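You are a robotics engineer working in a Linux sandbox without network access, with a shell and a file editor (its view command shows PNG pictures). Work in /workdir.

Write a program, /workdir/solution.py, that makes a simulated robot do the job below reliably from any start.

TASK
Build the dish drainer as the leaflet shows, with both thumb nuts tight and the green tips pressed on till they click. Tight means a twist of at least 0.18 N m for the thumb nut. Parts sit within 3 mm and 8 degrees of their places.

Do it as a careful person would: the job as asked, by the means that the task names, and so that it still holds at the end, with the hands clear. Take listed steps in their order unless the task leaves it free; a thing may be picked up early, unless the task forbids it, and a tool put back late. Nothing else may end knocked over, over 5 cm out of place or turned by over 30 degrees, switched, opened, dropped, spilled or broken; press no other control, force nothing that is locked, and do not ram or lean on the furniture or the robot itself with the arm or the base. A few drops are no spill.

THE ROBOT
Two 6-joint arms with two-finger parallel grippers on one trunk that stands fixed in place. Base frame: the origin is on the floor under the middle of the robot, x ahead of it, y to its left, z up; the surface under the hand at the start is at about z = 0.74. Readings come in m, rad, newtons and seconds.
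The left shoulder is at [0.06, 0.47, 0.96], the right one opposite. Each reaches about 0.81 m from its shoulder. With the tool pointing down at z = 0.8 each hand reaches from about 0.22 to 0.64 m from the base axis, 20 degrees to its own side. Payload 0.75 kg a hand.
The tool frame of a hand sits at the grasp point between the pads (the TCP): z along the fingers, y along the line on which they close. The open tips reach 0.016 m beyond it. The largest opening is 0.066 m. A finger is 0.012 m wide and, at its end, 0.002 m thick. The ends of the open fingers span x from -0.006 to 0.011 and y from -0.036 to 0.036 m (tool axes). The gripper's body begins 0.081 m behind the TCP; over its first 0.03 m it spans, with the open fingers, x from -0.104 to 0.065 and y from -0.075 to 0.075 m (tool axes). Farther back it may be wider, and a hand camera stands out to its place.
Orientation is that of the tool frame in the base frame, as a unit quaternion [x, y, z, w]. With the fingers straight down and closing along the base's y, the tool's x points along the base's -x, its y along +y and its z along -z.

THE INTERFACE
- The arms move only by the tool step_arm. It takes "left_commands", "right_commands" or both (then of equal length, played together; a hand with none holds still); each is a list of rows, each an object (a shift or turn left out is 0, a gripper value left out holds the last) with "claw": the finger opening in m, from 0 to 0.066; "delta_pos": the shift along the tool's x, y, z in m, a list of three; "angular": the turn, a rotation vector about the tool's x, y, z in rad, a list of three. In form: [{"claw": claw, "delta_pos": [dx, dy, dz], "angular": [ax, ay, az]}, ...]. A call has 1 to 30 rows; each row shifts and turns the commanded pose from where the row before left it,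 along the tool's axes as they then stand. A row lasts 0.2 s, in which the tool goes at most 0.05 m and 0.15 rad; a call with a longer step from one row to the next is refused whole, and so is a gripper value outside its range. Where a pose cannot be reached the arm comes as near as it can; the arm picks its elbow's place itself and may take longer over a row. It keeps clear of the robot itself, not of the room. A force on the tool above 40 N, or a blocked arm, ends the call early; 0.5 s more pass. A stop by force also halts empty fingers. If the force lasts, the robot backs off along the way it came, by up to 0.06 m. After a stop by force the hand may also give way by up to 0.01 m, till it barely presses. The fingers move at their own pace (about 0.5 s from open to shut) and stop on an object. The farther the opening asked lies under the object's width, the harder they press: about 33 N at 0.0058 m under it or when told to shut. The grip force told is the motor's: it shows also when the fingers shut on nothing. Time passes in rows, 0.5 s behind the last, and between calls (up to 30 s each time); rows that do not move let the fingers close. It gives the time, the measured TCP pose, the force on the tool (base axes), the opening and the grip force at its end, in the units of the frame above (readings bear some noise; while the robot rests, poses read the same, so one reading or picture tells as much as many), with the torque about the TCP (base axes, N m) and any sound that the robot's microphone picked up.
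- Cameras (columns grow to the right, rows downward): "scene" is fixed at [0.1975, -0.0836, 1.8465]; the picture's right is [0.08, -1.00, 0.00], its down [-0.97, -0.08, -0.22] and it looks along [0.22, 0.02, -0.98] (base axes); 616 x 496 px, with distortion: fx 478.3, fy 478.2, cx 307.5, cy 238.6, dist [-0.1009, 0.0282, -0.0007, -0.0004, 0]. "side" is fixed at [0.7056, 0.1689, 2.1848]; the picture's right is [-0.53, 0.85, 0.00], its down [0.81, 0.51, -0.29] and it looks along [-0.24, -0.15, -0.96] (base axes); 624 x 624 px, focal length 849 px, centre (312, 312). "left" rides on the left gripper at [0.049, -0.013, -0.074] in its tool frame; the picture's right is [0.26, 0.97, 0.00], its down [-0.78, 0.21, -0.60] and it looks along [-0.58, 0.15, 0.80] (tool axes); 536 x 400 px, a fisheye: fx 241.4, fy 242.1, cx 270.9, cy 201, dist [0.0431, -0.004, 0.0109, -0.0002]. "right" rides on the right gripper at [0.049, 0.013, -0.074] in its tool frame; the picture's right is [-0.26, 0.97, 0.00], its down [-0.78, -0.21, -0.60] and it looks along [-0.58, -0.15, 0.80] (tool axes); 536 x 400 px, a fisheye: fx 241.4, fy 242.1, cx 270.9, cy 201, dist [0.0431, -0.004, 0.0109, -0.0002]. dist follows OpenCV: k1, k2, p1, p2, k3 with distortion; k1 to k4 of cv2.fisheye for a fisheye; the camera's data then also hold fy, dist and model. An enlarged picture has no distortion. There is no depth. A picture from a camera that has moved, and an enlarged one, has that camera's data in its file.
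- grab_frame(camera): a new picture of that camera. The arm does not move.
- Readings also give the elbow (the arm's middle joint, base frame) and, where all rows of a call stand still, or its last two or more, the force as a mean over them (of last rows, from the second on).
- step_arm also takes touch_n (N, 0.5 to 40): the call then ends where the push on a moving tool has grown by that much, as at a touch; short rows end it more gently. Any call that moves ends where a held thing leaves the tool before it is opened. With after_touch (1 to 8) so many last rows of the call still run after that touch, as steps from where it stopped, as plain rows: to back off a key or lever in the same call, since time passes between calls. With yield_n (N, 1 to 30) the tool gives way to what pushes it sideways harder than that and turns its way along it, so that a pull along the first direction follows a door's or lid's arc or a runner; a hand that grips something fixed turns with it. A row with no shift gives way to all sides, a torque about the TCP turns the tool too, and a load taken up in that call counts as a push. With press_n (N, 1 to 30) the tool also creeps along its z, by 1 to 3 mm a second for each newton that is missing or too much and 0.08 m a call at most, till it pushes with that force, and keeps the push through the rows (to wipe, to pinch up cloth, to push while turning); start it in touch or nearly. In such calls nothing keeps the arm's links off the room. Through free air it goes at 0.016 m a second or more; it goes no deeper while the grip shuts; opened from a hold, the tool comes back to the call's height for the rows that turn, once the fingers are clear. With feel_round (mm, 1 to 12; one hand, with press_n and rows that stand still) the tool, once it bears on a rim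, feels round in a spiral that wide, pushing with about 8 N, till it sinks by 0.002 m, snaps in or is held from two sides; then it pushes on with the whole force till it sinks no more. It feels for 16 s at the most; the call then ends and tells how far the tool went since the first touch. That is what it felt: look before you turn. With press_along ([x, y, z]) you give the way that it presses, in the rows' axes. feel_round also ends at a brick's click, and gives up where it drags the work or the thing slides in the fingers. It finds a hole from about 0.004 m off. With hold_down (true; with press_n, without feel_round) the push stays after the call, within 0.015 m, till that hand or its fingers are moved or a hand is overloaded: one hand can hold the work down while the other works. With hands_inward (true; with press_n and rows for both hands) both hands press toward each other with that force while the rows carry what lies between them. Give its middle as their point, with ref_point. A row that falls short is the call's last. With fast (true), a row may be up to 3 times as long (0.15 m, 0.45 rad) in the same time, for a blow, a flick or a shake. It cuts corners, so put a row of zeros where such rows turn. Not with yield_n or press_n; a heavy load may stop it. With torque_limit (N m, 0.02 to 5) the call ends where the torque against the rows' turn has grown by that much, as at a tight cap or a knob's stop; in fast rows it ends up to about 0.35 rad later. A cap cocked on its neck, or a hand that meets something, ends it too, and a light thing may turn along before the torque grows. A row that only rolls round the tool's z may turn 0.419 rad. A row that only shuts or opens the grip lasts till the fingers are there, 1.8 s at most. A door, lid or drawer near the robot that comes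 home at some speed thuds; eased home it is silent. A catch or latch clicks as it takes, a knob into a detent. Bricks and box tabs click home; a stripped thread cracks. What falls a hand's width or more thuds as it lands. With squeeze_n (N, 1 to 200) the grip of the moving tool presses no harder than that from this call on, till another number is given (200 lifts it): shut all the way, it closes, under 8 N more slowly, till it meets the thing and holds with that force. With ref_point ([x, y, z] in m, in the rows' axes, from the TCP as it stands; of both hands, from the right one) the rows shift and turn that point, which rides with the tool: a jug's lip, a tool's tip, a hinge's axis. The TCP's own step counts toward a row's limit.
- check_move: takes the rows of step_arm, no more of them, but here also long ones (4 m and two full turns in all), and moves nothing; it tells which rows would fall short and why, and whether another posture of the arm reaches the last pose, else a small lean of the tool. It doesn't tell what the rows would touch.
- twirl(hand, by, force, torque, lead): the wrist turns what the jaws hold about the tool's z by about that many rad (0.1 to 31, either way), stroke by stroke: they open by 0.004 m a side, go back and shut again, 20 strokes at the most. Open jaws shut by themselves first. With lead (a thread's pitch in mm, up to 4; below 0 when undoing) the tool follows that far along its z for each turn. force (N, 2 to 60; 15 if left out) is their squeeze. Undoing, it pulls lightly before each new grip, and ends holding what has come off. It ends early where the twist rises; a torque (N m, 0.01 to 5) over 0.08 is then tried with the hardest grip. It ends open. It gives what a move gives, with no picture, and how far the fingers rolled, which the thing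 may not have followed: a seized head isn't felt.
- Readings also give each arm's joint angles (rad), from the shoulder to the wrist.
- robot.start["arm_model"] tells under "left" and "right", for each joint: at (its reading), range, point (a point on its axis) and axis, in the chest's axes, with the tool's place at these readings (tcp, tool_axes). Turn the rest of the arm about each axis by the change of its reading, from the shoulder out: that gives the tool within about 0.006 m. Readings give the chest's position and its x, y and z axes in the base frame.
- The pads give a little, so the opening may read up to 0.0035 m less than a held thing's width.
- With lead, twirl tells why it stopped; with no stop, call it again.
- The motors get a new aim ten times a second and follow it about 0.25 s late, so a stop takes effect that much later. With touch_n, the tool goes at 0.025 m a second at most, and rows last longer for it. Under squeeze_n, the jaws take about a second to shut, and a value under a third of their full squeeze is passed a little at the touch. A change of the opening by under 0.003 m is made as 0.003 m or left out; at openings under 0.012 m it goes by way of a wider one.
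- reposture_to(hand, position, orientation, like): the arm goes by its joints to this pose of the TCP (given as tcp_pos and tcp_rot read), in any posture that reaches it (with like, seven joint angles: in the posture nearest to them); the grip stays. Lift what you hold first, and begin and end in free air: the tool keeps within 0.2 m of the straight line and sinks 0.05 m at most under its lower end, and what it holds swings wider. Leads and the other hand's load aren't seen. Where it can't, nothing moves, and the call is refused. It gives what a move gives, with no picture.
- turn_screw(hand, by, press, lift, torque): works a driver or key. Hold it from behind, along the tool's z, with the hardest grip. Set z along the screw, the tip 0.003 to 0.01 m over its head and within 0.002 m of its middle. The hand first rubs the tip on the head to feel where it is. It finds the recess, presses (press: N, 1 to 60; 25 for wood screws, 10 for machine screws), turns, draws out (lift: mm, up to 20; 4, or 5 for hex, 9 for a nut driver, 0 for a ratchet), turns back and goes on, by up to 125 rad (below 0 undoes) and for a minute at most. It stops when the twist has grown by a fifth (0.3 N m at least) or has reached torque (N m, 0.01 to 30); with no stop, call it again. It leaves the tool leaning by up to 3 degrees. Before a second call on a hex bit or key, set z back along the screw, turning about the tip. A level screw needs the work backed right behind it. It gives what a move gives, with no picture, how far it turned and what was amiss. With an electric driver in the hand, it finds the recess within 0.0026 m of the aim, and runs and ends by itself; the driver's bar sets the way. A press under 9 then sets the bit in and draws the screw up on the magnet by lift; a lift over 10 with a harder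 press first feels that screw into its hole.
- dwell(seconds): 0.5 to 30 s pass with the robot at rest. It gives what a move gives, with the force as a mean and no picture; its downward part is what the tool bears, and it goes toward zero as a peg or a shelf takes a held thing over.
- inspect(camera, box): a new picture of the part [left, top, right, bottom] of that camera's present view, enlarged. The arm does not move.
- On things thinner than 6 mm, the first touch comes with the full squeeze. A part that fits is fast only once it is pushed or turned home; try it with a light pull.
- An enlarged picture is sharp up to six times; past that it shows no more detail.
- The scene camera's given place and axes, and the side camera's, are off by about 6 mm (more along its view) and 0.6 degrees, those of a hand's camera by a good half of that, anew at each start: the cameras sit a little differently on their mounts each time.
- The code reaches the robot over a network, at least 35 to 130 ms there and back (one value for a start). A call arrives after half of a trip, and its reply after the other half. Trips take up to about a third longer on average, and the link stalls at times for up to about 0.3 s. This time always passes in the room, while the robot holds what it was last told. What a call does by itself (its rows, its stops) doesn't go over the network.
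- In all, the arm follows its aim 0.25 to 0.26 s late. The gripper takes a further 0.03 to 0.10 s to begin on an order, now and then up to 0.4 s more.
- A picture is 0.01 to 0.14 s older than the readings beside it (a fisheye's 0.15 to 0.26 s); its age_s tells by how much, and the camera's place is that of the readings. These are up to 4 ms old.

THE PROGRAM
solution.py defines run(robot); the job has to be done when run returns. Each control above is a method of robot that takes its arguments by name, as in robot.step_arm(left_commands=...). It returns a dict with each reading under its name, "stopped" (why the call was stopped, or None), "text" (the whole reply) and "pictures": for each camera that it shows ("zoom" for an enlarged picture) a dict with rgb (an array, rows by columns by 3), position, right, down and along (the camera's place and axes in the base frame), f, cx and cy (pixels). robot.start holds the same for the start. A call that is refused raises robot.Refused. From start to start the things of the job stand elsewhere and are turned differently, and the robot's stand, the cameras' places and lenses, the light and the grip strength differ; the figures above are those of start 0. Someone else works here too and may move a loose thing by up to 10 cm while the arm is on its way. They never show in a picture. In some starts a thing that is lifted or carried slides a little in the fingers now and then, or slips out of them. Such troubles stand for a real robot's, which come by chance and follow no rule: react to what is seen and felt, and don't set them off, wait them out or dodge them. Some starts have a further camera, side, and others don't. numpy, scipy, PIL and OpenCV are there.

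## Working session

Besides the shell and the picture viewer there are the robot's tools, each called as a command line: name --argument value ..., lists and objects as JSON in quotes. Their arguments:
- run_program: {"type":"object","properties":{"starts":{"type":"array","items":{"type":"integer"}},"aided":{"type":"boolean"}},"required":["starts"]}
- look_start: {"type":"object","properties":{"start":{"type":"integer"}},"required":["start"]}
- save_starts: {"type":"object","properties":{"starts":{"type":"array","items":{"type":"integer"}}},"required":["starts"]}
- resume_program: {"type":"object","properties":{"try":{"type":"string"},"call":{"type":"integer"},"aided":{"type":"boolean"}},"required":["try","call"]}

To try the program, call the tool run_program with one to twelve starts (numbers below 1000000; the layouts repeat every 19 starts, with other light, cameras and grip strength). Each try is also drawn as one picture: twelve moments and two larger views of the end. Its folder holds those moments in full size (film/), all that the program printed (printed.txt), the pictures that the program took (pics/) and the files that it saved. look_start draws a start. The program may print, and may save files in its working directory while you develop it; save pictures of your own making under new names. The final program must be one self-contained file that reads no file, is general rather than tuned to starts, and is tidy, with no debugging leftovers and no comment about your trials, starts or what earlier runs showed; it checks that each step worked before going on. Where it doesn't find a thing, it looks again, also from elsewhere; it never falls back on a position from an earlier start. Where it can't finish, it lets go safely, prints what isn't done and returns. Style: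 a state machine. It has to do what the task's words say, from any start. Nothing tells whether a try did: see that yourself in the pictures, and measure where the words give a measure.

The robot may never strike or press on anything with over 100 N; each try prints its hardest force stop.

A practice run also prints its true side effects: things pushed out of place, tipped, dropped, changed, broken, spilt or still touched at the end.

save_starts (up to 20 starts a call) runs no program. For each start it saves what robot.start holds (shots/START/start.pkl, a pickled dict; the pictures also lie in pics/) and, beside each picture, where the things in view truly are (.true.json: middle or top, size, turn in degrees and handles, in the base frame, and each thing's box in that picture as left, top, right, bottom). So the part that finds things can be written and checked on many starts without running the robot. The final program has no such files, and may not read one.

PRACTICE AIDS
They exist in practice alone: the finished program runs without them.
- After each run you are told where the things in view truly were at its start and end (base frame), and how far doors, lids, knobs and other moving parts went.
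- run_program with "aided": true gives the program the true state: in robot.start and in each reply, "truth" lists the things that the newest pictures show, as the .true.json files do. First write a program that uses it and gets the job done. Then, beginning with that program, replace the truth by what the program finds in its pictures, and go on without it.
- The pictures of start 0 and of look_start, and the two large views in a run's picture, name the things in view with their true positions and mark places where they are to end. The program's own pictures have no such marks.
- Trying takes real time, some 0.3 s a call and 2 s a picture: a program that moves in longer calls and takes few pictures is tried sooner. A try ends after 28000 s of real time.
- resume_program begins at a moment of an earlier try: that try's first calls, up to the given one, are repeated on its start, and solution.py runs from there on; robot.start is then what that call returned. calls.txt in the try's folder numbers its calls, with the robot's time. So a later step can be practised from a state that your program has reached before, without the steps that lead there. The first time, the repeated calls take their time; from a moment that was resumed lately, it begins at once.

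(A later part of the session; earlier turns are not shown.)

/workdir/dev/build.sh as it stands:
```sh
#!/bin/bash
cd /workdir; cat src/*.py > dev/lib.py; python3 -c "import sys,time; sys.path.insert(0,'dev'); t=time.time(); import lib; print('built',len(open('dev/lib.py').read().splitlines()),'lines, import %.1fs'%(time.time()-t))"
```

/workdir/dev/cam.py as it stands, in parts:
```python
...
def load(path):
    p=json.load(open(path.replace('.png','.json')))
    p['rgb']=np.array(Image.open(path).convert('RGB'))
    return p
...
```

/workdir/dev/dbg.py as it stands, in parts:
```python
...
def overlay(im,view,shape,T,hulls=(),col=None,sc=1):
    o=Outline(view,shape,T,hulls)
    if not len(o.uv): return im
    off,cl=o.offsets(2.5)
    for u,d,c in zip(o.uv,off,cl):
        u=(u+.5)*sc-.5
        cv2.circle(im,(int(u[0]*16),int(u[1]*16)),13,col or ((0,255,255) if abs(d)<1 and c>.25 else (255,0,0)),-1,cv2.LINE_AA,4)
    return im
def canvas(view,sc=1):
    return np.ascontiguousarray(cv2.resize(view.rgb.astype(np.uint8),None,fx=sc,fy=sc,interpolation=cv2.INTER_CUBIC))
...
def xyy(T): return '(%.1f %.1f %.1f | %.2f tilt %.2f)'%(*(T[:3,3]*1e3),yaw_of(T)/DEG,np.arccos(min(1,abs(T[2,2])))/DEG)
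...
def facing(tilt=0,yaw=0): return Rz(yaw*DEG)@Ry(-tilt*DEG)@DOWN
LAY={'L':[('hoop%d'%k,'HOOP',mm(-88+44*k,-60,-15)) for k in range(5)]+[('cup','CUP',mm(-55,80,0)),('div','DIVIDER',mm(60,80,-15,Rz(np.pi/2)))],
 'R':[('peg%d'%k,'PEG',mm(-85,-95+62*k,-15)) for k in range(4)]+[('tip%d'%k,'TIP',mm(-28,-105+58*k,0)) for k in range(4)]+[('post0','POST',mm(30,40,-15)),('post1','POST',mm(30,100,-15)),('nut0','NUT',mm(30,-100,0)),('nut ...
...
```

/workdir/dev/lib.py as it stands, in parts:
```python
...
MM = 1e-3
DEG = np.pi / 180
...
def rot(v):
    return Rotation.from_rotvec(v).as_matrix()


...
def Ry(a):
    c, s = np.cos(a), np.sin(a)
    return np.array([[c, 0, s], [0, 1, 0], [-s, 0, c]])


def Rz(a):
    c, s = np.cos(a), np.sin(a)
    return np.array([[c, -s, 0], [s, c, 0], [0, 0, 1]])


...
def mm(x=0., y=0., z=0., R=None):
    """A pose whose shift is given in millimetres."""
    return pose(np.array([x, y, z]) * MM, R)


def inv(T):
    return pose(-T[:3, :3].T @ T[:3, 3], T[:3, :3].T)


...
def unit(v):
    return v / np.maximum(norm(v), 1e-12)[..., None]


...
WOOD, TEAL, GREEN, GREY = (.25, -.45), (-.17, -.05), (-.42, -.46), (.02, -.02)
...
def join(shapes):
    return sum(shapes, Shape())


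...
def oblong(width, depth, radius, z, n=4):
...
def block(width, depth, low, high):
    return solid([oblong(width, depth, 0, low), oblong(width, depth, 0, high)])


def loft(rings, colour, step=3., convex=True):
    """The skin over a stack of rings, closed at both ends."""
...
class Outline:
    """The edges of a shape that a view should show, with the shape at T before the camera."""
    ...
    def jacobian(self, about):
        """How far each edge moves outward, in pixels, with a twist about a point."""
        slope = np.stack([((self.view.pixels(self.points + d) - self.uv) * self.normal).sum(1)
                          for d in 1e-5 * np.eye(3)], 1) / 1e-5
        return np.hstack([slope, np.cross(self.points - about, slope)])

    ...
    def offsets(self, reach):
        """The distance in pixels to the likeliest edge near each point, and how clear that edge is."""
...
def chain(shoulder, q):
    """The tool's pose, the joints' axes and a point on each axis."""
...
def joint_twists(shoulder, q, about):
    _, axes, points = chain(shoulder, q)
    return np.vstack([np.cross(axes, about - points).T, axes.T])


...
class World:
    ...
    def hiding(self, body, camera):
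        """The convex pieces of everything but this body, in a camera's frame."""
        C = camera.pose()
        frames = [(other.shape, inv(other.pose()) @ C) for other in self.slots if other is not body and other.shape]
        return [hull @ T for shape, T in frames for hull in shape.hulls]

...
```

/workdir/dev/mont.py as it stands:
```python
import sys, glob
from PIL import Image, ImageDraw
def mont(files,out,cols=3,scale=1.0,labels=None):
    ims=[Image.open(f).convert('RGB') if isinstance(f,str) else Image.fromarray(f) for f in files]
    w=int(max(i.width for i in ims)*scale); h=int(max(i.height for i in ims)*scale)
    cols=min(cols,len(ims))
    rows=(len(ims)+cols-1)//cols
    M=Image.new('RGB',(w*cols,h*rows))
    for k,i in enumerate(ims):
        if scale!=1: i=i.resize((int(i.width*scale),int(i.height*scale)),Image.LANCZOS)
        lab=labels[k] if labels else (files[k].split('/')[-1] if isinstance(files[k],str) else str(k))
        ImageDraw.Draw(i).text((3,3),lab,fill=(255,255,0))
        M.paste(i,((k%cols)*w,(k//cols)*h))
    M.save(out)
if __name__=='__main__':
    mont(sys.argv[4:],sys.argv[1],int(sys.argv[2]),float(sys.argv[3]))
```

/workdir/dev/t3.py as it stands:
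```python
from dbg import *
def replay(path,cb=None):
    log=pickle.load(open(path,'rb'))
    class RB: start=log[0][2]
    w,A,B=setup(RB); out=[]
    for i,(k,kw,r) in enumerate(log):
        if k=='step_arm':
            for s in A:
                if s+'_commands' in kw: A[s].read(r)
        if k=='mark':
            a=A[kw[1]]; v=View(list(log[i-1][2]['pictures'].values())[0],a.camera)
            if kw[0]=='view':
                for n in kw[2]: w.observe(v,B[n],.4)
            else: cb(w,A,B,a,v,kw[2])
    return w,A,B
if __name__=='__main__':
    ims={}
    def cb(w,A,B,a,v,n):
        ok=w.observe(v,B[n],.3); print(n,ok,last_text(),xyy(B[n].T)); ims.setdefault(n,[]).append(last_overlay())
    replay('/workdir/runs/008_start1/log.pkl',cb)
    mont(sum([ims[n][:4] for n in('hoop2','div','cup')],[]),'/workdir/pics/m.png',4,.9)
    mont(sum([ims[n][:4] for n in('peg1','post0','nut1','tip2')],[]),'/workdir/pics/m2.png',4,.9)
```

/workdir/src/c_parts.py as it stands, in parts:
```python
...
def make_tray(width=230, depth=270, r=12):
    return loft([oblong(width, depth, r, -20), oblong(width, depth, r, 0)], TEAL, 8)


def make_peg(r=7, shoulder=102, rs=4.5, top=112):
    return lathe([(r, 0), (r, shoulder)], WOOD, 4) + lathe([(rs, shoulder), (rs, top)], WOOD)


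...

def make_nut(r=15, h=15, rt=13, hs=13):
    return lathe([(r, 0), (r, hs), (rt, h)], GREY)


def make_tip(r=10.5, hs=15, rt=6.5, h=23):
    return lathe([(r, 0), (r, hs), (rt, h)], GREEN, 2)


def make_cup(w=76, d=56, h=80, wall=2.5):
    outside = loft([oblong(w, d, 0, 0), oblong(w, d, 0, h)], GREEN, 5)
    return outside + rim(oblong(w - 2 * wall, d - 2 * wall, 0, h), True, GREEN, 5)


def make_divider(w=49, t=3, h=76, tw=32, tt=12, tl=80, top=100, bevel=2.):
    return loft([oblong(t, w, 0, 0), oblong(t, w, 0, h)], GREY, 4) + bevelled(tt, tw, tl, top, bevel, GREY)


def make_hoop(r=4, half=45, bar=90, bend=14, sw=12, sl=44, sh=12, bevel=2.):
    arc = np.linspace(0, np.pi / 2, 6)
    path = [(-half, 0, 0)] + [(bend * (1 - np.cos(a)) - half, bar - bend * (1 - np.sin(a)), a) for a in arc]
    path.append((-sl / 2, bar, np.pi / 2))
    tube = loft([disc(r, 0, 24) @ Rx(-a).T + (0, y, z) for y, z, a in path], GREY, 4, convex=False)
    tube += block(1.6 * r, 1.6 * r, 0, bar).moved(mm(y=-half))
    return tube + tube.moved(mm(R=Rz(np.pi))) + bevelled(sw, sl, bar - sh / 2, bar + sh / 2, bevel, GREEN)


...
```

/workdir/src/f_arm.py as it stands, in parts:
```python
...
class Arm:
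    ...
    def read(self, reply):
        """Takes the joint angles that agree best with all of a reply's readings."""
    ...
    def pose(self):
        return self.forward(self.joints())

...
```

run_program --starts '[1,4]'

```text
start 1: the program ran to its end; ended at 260 s after 167 calls; force stops 0; side effects: none; picture: runs/009_start1/film.png
truly, at the start (base frame, m): dish drainer base middle [0.4, 0.015, 0.752], turned -92.0 degrees; plate hoop middle [0.368, 0.415, 0.793], turned -90.0 degrees; plate hoop middle [0.368, 0.371, 0.793], turned -90.0 degrees; plate hoop middle [0.368, 0.327, 0.793], turned -90.0 degrees; plate hoop middle [0.368, 0.283, 0.793], turned -90.0 degrees; plate hoop middle [0.368, 0.239, 0.793], turned -90.0 degrees; bottle peg middle [0.335, -0.248, 0.801], turned -90.0 degrees; bottle peg middle [0.397, -0.248, 0.801], turned -90.0 degrees; bottle peg middle [0.459, -0.248, 0.801], turned -90.0 degrees; bottle peg middle [0.521, -0.247, 0.801], turned -90.0 degrees; rail post middle [0.53, -0.362, 0.818], turned -90.0 degrees; rail post middle [0.47, -0.363, 0.818], turned -90.0 degrees; cloth rail middle [0.43, -0.423, 0.774], turned 0.0 degrees; cutlery cup middle [0.508, 0.38, 0.8], turned -90.0 degrees; cup divider middle [0.505, 0.265, 0.795], turned 0.0 degrees; peg tip middle [0.325, -0.305, 0.771], turned -90.0 degrees
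truly, at the end (base frame, m): dish drainer base middle [0.4, 0.015, 0.752], turned -92.0 degrees; plate hoop middle [0.368, 0.415, 0.793], turned -90.0 degrees; plate hoop middle [0.368, 0.371, 0.793], turned -90.0 degrees; plate hoop middle [0.368, 0.327, 0.793], turned -90.0 degrees; plate hoop middle [0.368, 0.283, 0.793], turned -90.0 degrees; plate hoop middle [0.368, 0.239, 0.793], turned -90.0 degrees; bottle peg middle [0.335, -0.248, 0.801], turned -90.0 degrees; bottle peg middle [0.397, -0.248, 0.801], turned -90.0 degrees; bottle peg middle [0.459, -0.248, 0.801], turned -90.0 degrees; bottle peg middle [0.521, -0.247, 0.801], turned -90.0 degrees; rail post middle [0.53, -0.362, 0.818], turned -90.0 degrees; rail post middle [0.47, -0.363, 0.818], turned -90.0 degrees; cloth rail middle [0.43, -0.423, 0.774], turned 0.0 degrees; cutlery cup middle [0.508, 0.38, 0.8], turned -90.0 degrees; cup divider middle [0.505, 0.265, 0.795], turned 0.0 degrees; peg tip middle [0.325, -0.305, 0.771], turned -90.0 degrees

start 4: the program ran to its end; ended at 263 s after 167 calls; force stops 0; side effects: none; picture: runs/009_start4/film.png
truly, at the start (base frame, m): dish drainer base middle [0.448, 0.014, 0.752], turned -93.0 degrees; plate hoop middle [0.383, 0.415, 0.793], turned -90.0 degrees; plate hoop middle [0.383, 0.371, 0.793], turned -90.0 degrees; plate hoop middle [0.383, 0.327, 0.793], turned -90.0 degrees; plate hoop middle [0.382, 0.283, 0.793], turned -90.0 degrees; plate hoop middle [0.382, 0.239, 0.793], turned -90.0 degrees; bottle peg middle [0.315, -0.242, 0.801], turned -88.0 degrees; bottle peg middle [0.377, -0.24, 0.801], turned -88.0 degrees; bottle peg middle [0.439, -0.238, 0.801], turned -88.0 degrees; bottle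 peg middle [0.501, -0.235, 0.801], turned -88.0 degrees; rail post middle [0.514, -0.35, 0.818], turned -88.0 degrees; rail post middle [0.454, -0.352, 0.818], turned -88.0 degrees; cloth rail middle [0.416, -0.414, 0.774], turned 2.0 degrees; cutlery cup middle [0.523, 0.38, 0.8], turned -90.0 degrees; cup divider middle [0.519, 0.265, 0.795], turned 0.0 degrees; peg tip middle [0.307, -0.3, 0.771], turned -88.0 degrees
truly, at the end (base frame, m): dish drainer base middle [0.448, 0.014, 0.752], turned -93.0 degrees; plate hoop middle [0.383, 0.415, 0.793], turned -90.0 degrees; plate hoop middle [0.383, 0.371, 0.793], turned -90.0 degrees; plate hoop middle [0.383, 0.327, 0.793], turned -90.0 degrees; plate hoop middle [0.382, 0.283, 0.793], turned -90.0 degrees; plate hoop middle [0.382, 0.239, 0.793], turned -90.0 degrees; bottle peg middle [0.315, -0.242, 0.801], turned -88.0 degrees; bottle peg middle [0.377, -0.24, 0.801], turned -88.0 degrees; bottle peg middle [0.439, -0.238, 0.801], turned -88.0 degrees; bottle peg middle [0.501, -0.235, 0.801], turned -88.0 degrees; rail post middle [0.514, -0.35, 0.818], turned -88.0 degrees; rail post middle [0.454, -0.352, 0.818], turned -88.0 degrees; cloth rail middle [0.416, -0.414, 0.774], turned 2.0 degrees; cutlery cup middle [0.523, 0.38, 0.8], turned -90.0 degrees; cup divider middle [0.519, 0.265, 0.795], turned 0.0 degrees; peg tip middle [0.307, -0.3, 0.771], turned -88.0 degrees
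```

View /workdir/pics/m.png

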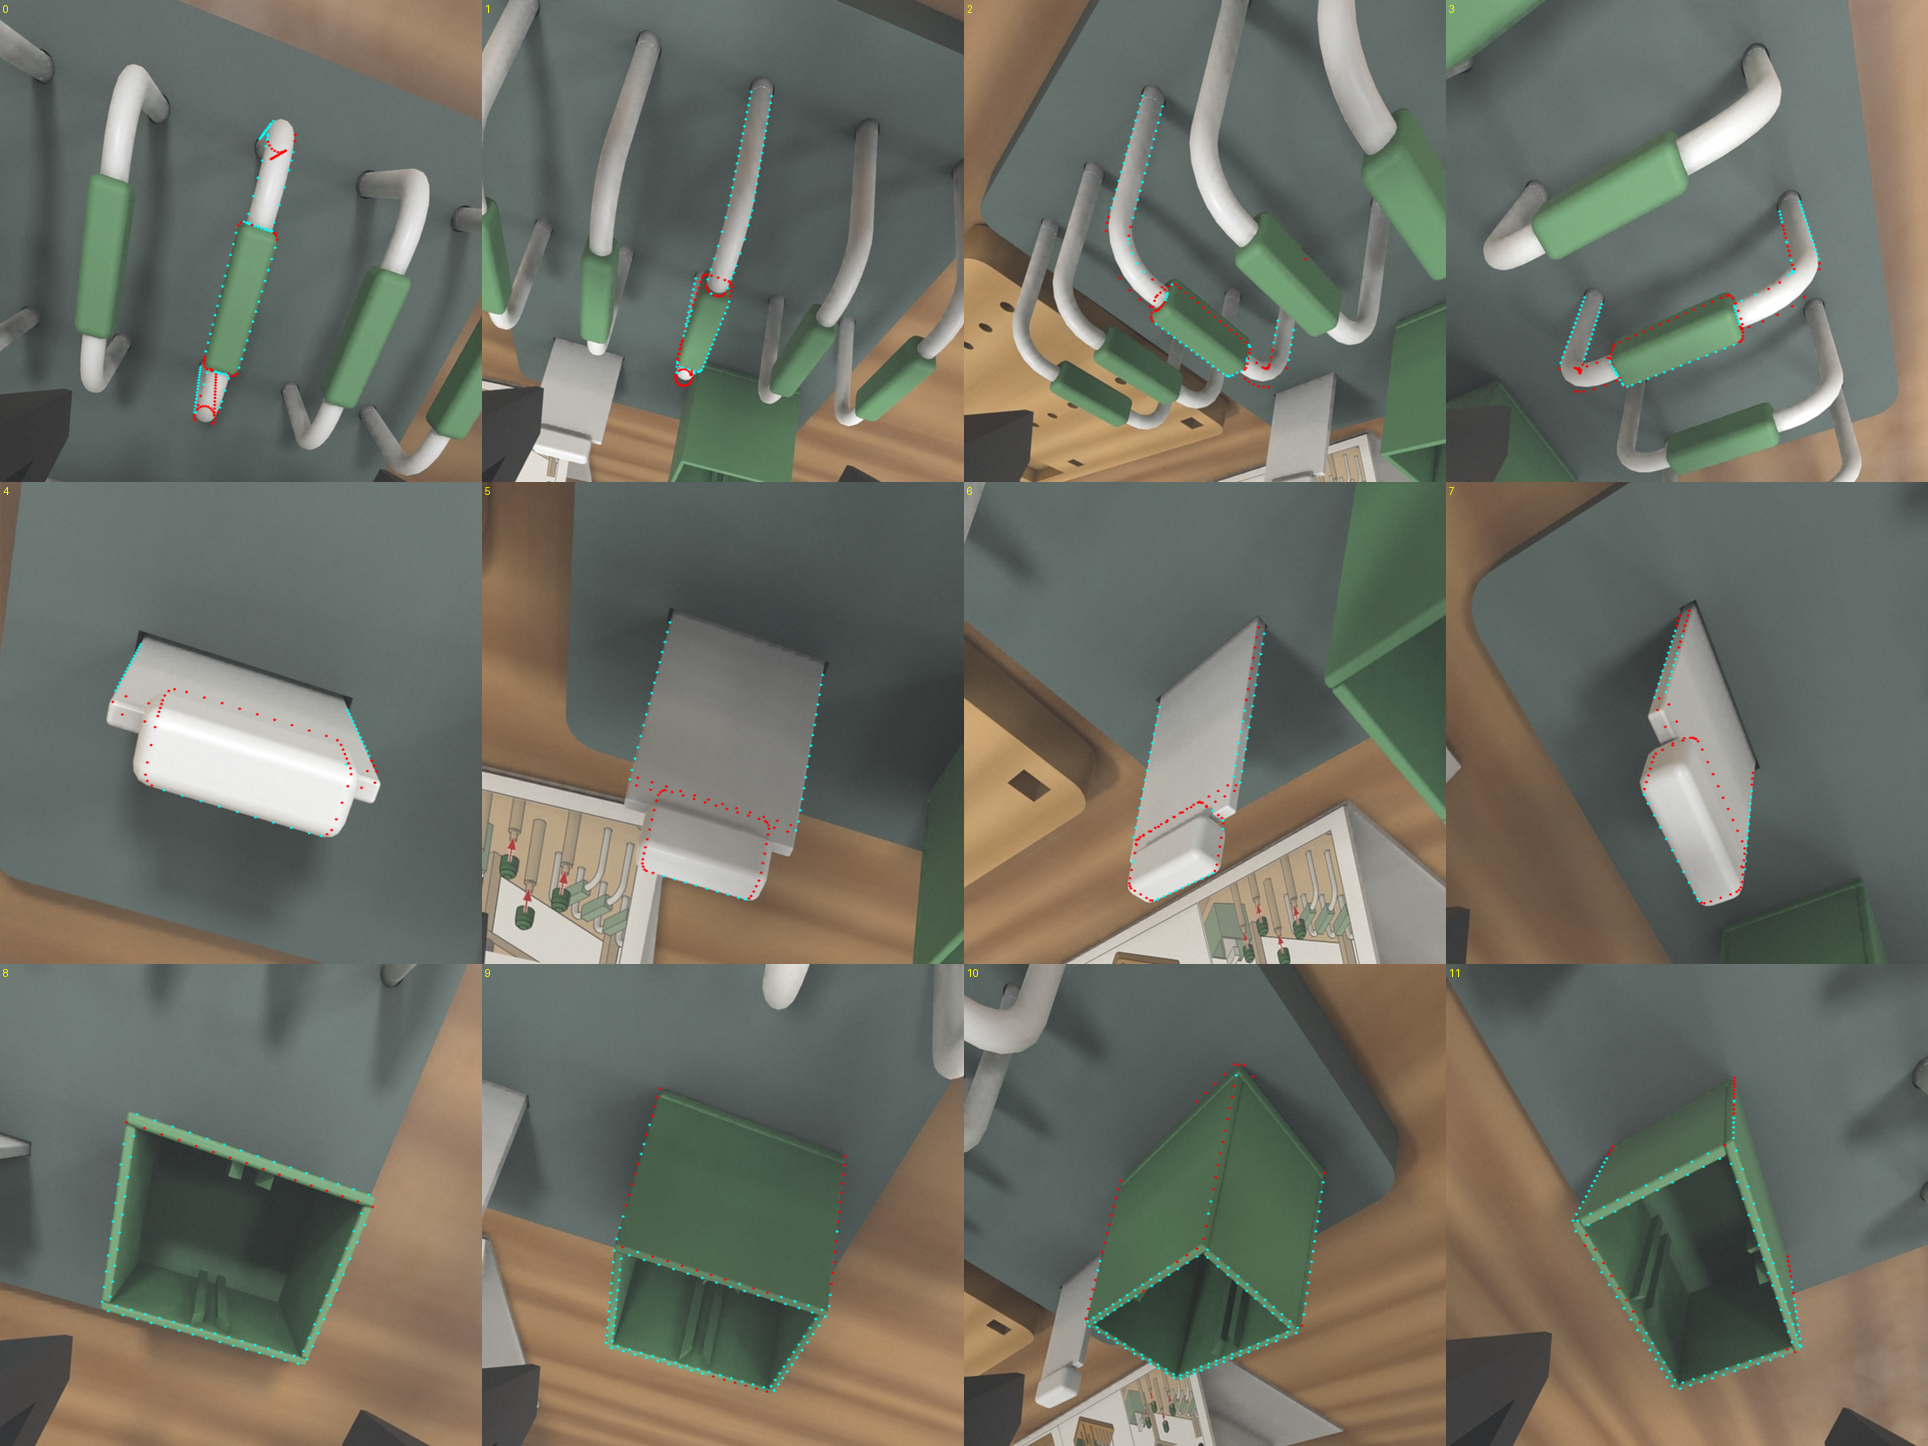

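View /workdir/pics/m2.png

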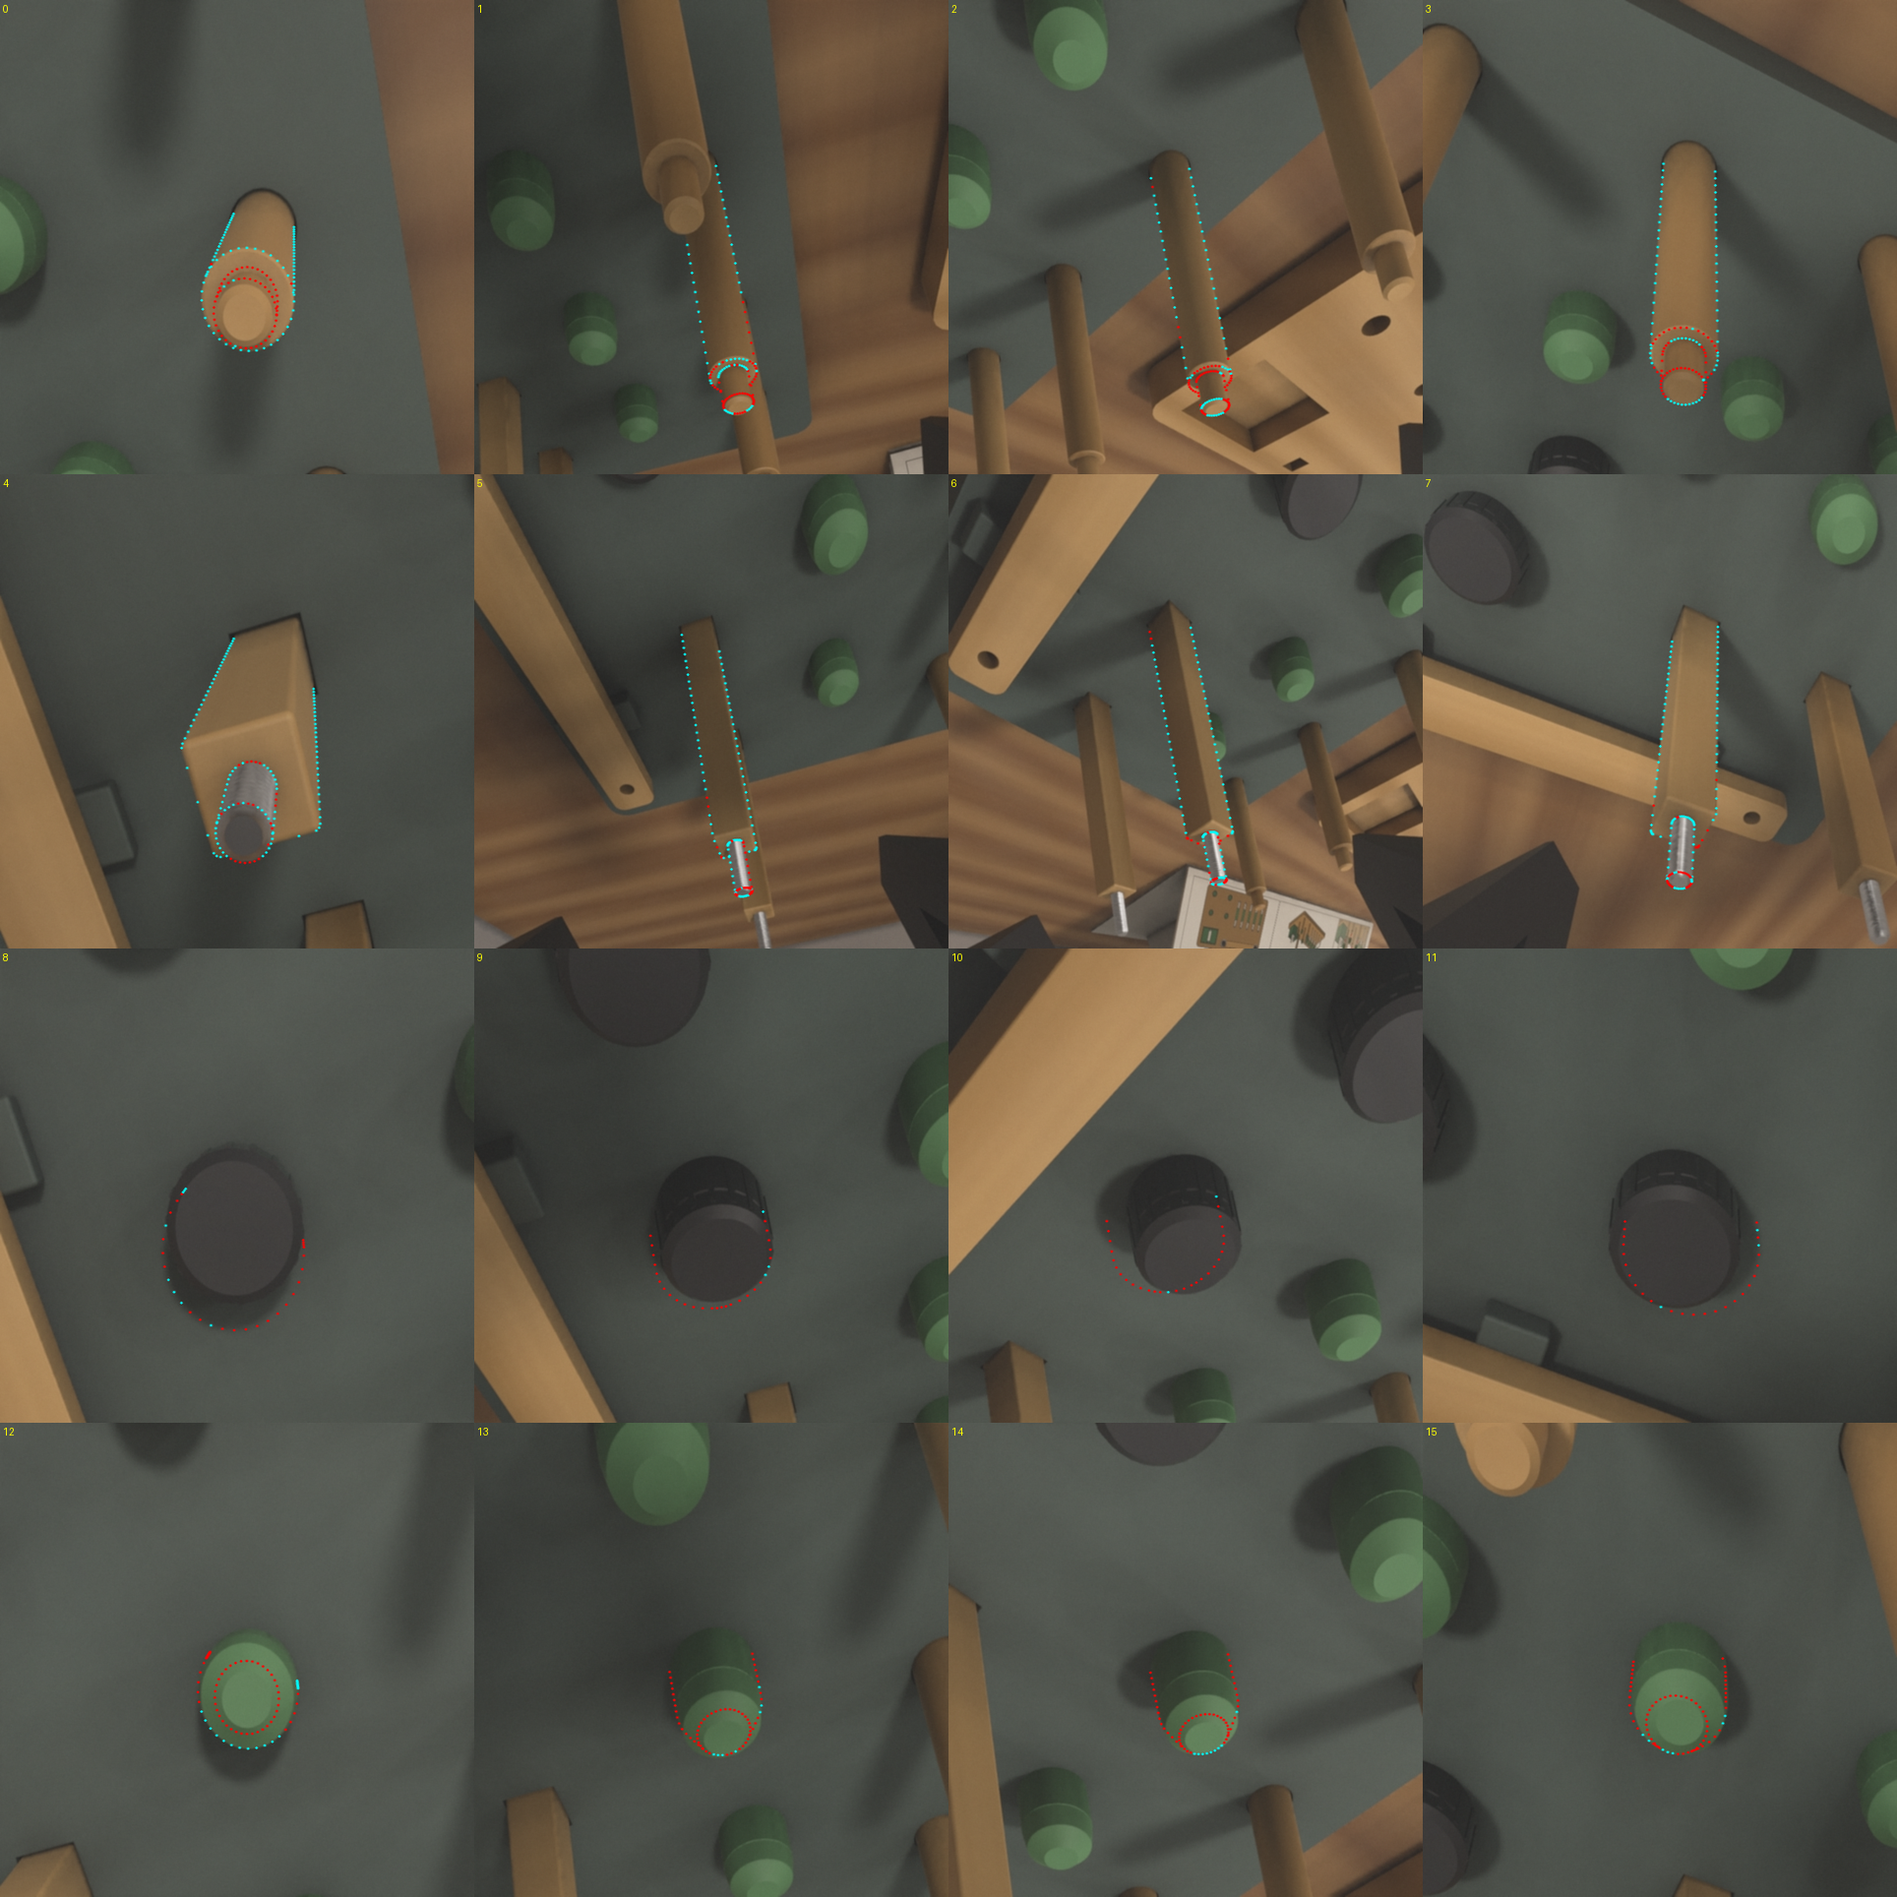

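```bash
cd /workdir; python3 - <<'E'
p='src/c_parts.py'; s=open(p).read()
s=s.replace("""    return loft([oblong(width, depth, r, -20), oblong(width, depth, r, 0)], TEAL, 8)""","""    return loft([oblong(width, depth, r, z) for z in (-20, 0)], TEAL, 8, convex=False) + block(width - 4, depth - 4, -20, -1)""")
s=s.replace("def make_nut(r=15, h=15, rt=13, hs=13)","def make_nut(r=14, h=18, rt=12.3, hs=16.5)")
s=s.replace("def make_tip(r=10.5, hs=15, rt=6.5, h=23)","def make_tip(r=10, hs=18, rt=5.5, h=23)")
s=s.replace("w=49, t=3, h=76, tw=32, tt=12, tl=80, top=100, bevel=2.","w=49, t=3.5, h=87, tw=36, tt=12, tl=86, top=100, bevel=2.")
s=s.replace("bar=90, bend=14, sw=12, sl=44, sh=12","bar=89, bend=20, sw=12, sl=44, sh=13")
s=s.replace("r=7, shoulder=102, rs=4.5","r=7, shoulder=100, rs=4.")
s=s.replace("def make_cup(w=76, d=56, h=80, wall=2.5):","def make_cup(w=76, d=56, h=80, wall=3, r=1.):").replace("oblong(w, d, 0, 0), oblong(w, d, 0, h)]","oblong(w, d, r, 0), oblong(w, d, r, h)]")
open(p,'w').write(s)
p='dev/dbg.py'; s=open(p).read()
s=s.replace("mm(-88+44*k,-60,-15)","mm(-90+44*k,-60,-15)").replace("mm(60,80,-15,Rz(np.pi/2))","mm(60,76,-15,Rz(np.pi/2))")
open(p,'w').write(s)
E
dev/build.sh
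cat > dev/dims.py <<'E'
from t3 import *
import inspect as ins
from scipy.spatial import cKDTree
def fitdims(make,views,Ts,prior,its=(9,7,5,4,3,3,2.5),free=None):
    # views: list of (view, camera pose, hulls, group); Ts: pose per group
    par={k:float(p.default) for k,p in ins.signature(make).parameters.items()}; keys=[k for k in par if free is None or k in free]; p0=dict(par)
    Ts=list(Ts); X=np.zeros(6*len(Ts)+3*len(views)); nk=len(keys)
    for reach in its:
        sh=make(**par); pert=[make(**{**par,k:par[k]+.1}) for k in keys]; Js=[];ds=[];ws=[]
        for i,(v,C,H,g) in enumerate(views):
            T=pose(X[6*len(Ts)+3*i:][:3]*1e-3)@inv(C)@Ts[g]; o=Outline(v,sh,T,H)
            if len(o.uv)<5: continue
            d,cl=o.offsets(reach); J=np.zeros((len(d),nk+len(X)))
            for j,s2 in enumerate(pert):
                o2=Outline(v,s2,T,H); dist,ix=cKDTree(np.c_[o2.uv,o2.normal*30,o2.points*3000]).query(np.c_[o.uv,o.normal*30,o.points*3000])
                J[:,j]=np.clip(((o2.uv[ix]-o.uv)*unit(o.normal+o2.normal[ix])).sum(1),-1,1)/.1*(dist<15)
            Jt=o.jacobian(T[:3,3]); J[:,nk+6*g:nk+6*g+6]=Jt@np.kron(np.diag([MM,DEG]),T[:3,:3]); J[:,nk+6*len(Ts)+3*i:][:,:3]=Jt[:,:3]*MM
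            Js.append(J);ds.append(d);ws.append(cl*o.weight)
        J,d,w0=np.vstack(Js),np.concatenate(ds),np.concatenate(ws); x=np.zeros(J.shape[1])
        pr=1/np.r_[[2.]*nk,np.tile(prior,len(Ts)),[.4]*(3*len(views))]**2; cur=np.r_[[par[k]-p0[k] for k in keys],X]
        for k in range(5):
            w=w0/(1+((d-J@x)/max(reach*.5*.8**k,.7))**2)**2; Hs=J.T@(J*w[:,None])+np.diag(pr)
            x=np.linalg.solve(Hs,J.T@(w*d)-pr*cur)
        for j,k in enumerate(keys): par[k]+=x[j]
        for k in('bevel',):
            if k in par: par[k]=max(par[k],.2)
        X+=x[nk:]
        for g in range(len(Ts)): Ts[g]=Ts[g]@pose(x[nk+6*g:][:3]*MM,rot(x[nk+6*g+3:][:3]*DEG))
    sd=np.sqrt(np.diag(np.linalg.inv(Hs)))
    print(make.__name__,' '.join('%s=%.2f(%.2f)'%(k,par[k],sd[j]) for j,k in enumerate(keys)),'inl %.2f'%((np.abs(d-J@x)<1)@w0/w0.sum()))
    sh=make(**par)
    return [overlay(canvas(v),v,sh,pose(X[6*len(Ts)+3*i:][:3]*1e-3)@inv(C)@Ts[g],H) for i,(v,C,H,g) in enumerate(views)],Ts
if __name__=='__main__':
    V={};TT={};TR={}
    for g,st in enumerate((1,4)):
        def cb(w,A,B,a,v,n):
            V.setdefault(n,[]).append((v,inv(B[n].parent.pose())@a.camera.pose(),w.hiding(B[n],a.camera),g)); TT[n]=B[n].T
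        replay(f'/workdir/runs/008_start{st}/log.pkl',cb)
    ims=[]
    for n,mk in dict(hoop2=make_hoop,div=make_divider,cup=make_cup,peg1=make_peg,post0=make_post,nut1=make_nut,tip2=make_tip,rail=make_rail).items():
        T=TT[n]@(mm(R=Ry(-1.9*DEG)) if n=='div' else np.eye(4))
        im,Ts=fitdims(mk,V[n],[T]*2,[2,2,.05]+([1.5,1.5,1] if n in('div','hoop2','post0','peg1') else [.05,.05,1])); ims+=[i[60:-60,90:-90] for i in im[2:4]]; print('    ',*[xyy(T) for T in Ts])
    mont(ims,'/workdir/pics/m.png',6,.9)
E
cd dev; python3 dims.py; python3 - <<'E'
from dbg import *
for st in(1,4):
    D,C=pickle.load(open(f'/workdir/runs/009_start{st}/rep.pkl','rb'))
    for c in C[:8]: print(c[0],c[1],c[2]*1e3,c[3],c[4])
    for side,S in(('right',-.47),('left',.47)):
        for mode in range(3):
            d=[x for x in D if x[0]==side and x[1]==mode]; e=np.array([x[2] for x in d]); e2=np.array([x[3]-x[2] for x in d]); q=d[0][5]; sh=np.array([.06,S,.96])
            T=chain(sh,q)[0]; J=joint_twists(sh,q,T[:3,3]-[0,0,.09]); c=e@J[:3].T@Rz(q[0])
            print(st,side,mode,'mean',e.mean(0)*1e3,'sd',e.std(0)*1e3,'later',e2.mean(0)*1e3,'rad/tan/z sd',c.std(0)*1e3)
E
```

```text
built 701 lines, import 0.6s
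make_hoop r=4.01(0.02) half=44.94(0.09) bar=88.60(0.28) bend=17.74(0.32) sw=11.89(0.11) sl=43.93(0.18) sh=15.81(0.23) bevel=2.72(0.20) inl 0.93
     (-2.2 -59.8 -15.0 | 0.11 tilt 0.18) (-2.4 -59.8 -15.0 | 0.08 tilt 0.14)
make_divider w=48.41(0.12) t=0.52(0.18) h=87.09(0.33) tw=35.84(0.18) tt=16.25(0.36) tl=86.45(0.45) top=100.37(0.28) bevel=2.57(0.29) inl 0.77
     (59.4 74.2 -15.0 | 90.04 tilt 1.49) (59.3 74.4 -15.0 | 90.07 tilt 1.27)
make_cup w=75.76(0.12) d=55.65(0.10) h=79.93(0.20) wall=2.74(0.04) r=0.55(0.21) inl 0.97
     (-55.0 79.9 0.0 | 0.01 tilt 0.03) (-55.5 80.0 -0.0 | 0.05 tilt 0.02)
make_peg r=7.02(0.02) shoulder=100.39(0.29) rs=4.03(0.04) top=111.73(0.28) inl 0.91
     (-85.4 -32.6 -15.0 | 0.11 tilt 0.02) (-85.5 -33.0 -15.0 | -0.01 tilt 0.16)
make_post w=14.07(0.11) bevel=1.11(0.20) shoulder=125.42(0.27) rs=3.00(0.02) top=144.92(0.28) inl 0.94
     (29.5 40.3 -15.0 | 0.41 tilt 0.11) (29.5 40.2 -15.0 | -0.34 tilt 0.17)
make_nut r=14.01(0.05) h=18.30(1.05) rt=12.03(1.09) hs=16.24(0.16) inl 0.81
     (31.7 -34.1 0.0 | 0.02 tilt 0.00) (31.2 -34.7 0.0 | 0.08 tilt 0.00)
make_tip r=9.53(0.04) hs=19.77(0.23) rt=5.49(1.20) h=23.32(1.04) inl 0.75
     (-28.5 11.5 -0.0 | -0.05 tilt 0.00) (-28.5 11.2 -0.0 | 0.06 tilt 0.00)
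make_rail length=214.88(0.24) w=23.87(0.07) h=11.79(0.12) r=5.56(0.34) hole=4.10(0.04) inl 0.98
     (89.4 0.1 8.0 | 90.13 tilt 0.06) (89.5 0.6 8.0 | 90.03 tilt 0.01)
right 6.9 [-1.98  5.45  4.13  0.66  3.19 -3.22] [-1.7, -1.3, 0.8] [-0.02, -0.02, 0.0]
right 8.5 [-2.19  5.65  4.4   1.69  3.04 -3.44] [-0.9, -1.8, 1.3] [-0.03, -0.03, 0.03]
right 10.0 [-2.19  5.75  5.09  1.69  2.39 -3.44] [-1.2, -1.2, 0.8] [-0.06, -0.02, -0.03]
right 12.6 [-1.87  6.53  4.86  1.58  3.16 -3.29] [-0.8, -0.5, 0.6] [-0.05, -0.05, -0.02]
right 15.1 [-1.75  6.73  5.13  1.64  3.01 -3.25] [-1.3, -1.0, 0.4] [-0.04, 0.0, -0.01]
right 19.6 [-1.08  7.94  4.79  1.63  2.91 -2.96] [-1.1, -0.6, 2.5] [-0.02, -0.04, 0.01]
right 28.2 [-1.41  9.24  5.47  1.46  1.13 -3.08] [-0.1, -1.6, 0.7] [-0.05, 0.09, -0.01]
right 36.7 [-1.12 10.16  5.93  1.46  1.07 -3.81] [-0.4, -0.6, 1.2] [-0.02, 0.05, 0.02]
1 right 0 mean [-2.33  5.86 -4.96 -3.71  0.05 -3.2 ] sd [2.15 5.13 4.71 1.39 4.11 2.05] later [0.43 1.03 0.79 0.81 1.14 0.08] rad/tan/z sd [1.03 0.77 1.64]
1 right 1 mean [-1.99  4.69  2.21 -2.42 -2.   -0.87] sd [1.32 2.59 2.72 1.13 2.66 2.53] later [ 0.18  1.13  0.19  0.69  1.15 -0.13] rad/tan/z sd [0.6  0.62 0.89]
1 right 2 mean [ 0.52  4.32  2.58 -3.14 -1.78 -0.77] sd [1.28 2.03 2.49 1.46 3.18 1.87] later [0.21 0.63 0.26 0.16 0.28 0.07] rad/tan/z sd [0.65 0.5  0.46]
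1 left 0 mean [-0.41  4.4  -1.76 -6.66 -3.56 -1.11] sd [1.88 4.44 7.   1.98 3.14 3.96] later [-0.05  0.78  1.75  1.07  1.06  0.51] rad/tan/z sd [1.51 0.73 0.66]
1 left 1 mean [-1.17  5.69 -0.43 -5.65 -3.16 -1.12] sd [1.4  1.44 3.09 2.19 3.64 2.66] later [ 0.11  0.2   1.1   1.28  0.59 -0.32] rad/tan/z sd [0.74 0.57 0.61]
1 left 2 mean [-3.76  8.34  0.41 -2.13 -4.78 -4.49] sd [1.26 2.23 2.18 2.36 2.74 2.87] later [ 0.06  0.15  0.32 -0.02  0.36 -0.05] rad/tan/z sd [1.07 0.42 0.83]
right 6.8 [ 0.82  3.24  5.88 -2.68  0.06  5.29] [-1.3, -0.2, 1.2] [-0.06, 0.02, 0.05]
right 8.3 [ 0.94  3.7   6.3  -2.62 -0.31  5.33] [-1.4, -1.2, 1.8] [-0.12, 0.06, 0.04]
right 9.9 [ 1.13  4.28  6.65 -1.94  0.29  5.32] [-1.1, -1.0, 1.9] [-0.12, 0.0, -0.02]
right 12.4 [ 1.14  4.47  7.73 -1.93 -1.05  5.32] [-0.3, -2.1, 0.5] [-0.1, 0.02, 0.04]
right 15.0 [ 1.1   5.07  7.57 -2.22 -1.08  5.34] [-0.7, -0.8, 0.8] [-0.1, -0.01, 0.01]
right 19.6 [ 0.8   5.97  8.06 -1.56 -1.16  5.13] [-1.6, -0.8, 0.6] [-0.06, 0.02, 0.0]
right 28.1 [ 0.56  7.85  7.37 -2.16 -1.24  5.11] [-0.7, -0.8, 1.4] [-0.02, -0.01, 0.05]
right 36.6 [ 0.1   8.44  7.88 -1.78 -1.72  5.71] [0.0, -1.0, -0.4] [-0.02, 0.01, 0.02]
4 right 0 mean [-2.02  2.82  0.11 -2.19 -2.62 -2.93] sd [2.98 2.97 4.35 1.33 3.74 3.33] later [0.54 1.93 1.67 0.71 1.7  0.72] rad/tan/z sd [0.92 1.13 0.76]
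4 right 1 mean [-2.19  4.2   2.13 -3.03 -2.64  0.29] sd [0.99 2.73 3.93 0.98 4.58 1.91] later [-0.05  0.37  0.88  0.82  0.49 -0.2 ] rad/tan/z sd [0.51 0.32 0.64]
4 right 2 mean [-0.39  4.87  2.53 -3.   -1.05  1.04] sd [1.57 1.82 2.33 1.95 2.6  1.84] later [-0.04  0.24  0.29  0.16  0.08 -0.04] rad/tan/z sd [0.68 0.56 0.56]
4 left 0 mean [-0.93  4.31 -0.77 -7.06 -3.23 -2.89] sd [2.82 3.39 4.83 2.01 2.53 4.56] later [0.2  0.81 1.83 0.94 0.59 0.57] rad/tan/z sd [1.11 1.24 0.87]
4 left 1 mean [-1.34  5.05  0.8  -4.2  -2.23 -1.73] sd [1.75 1.42 2.6  2.2  3.28 2.54] later [0.12 0.4  1.06 0.9  0.49 0.1 ] rad/tan/z sd [0.9  0.75 0.76]
4 left 2 mean [-2.91  8.41  1.29 -3.83 -4.48 -3.05] sd [0.84 2.01 2.9  1.85 2.28 3.17] later [ 0.02  0.35  0.15  0.09  0.32 -0.06] rad/tan/z sd [0.79 0.55 0.74]
```

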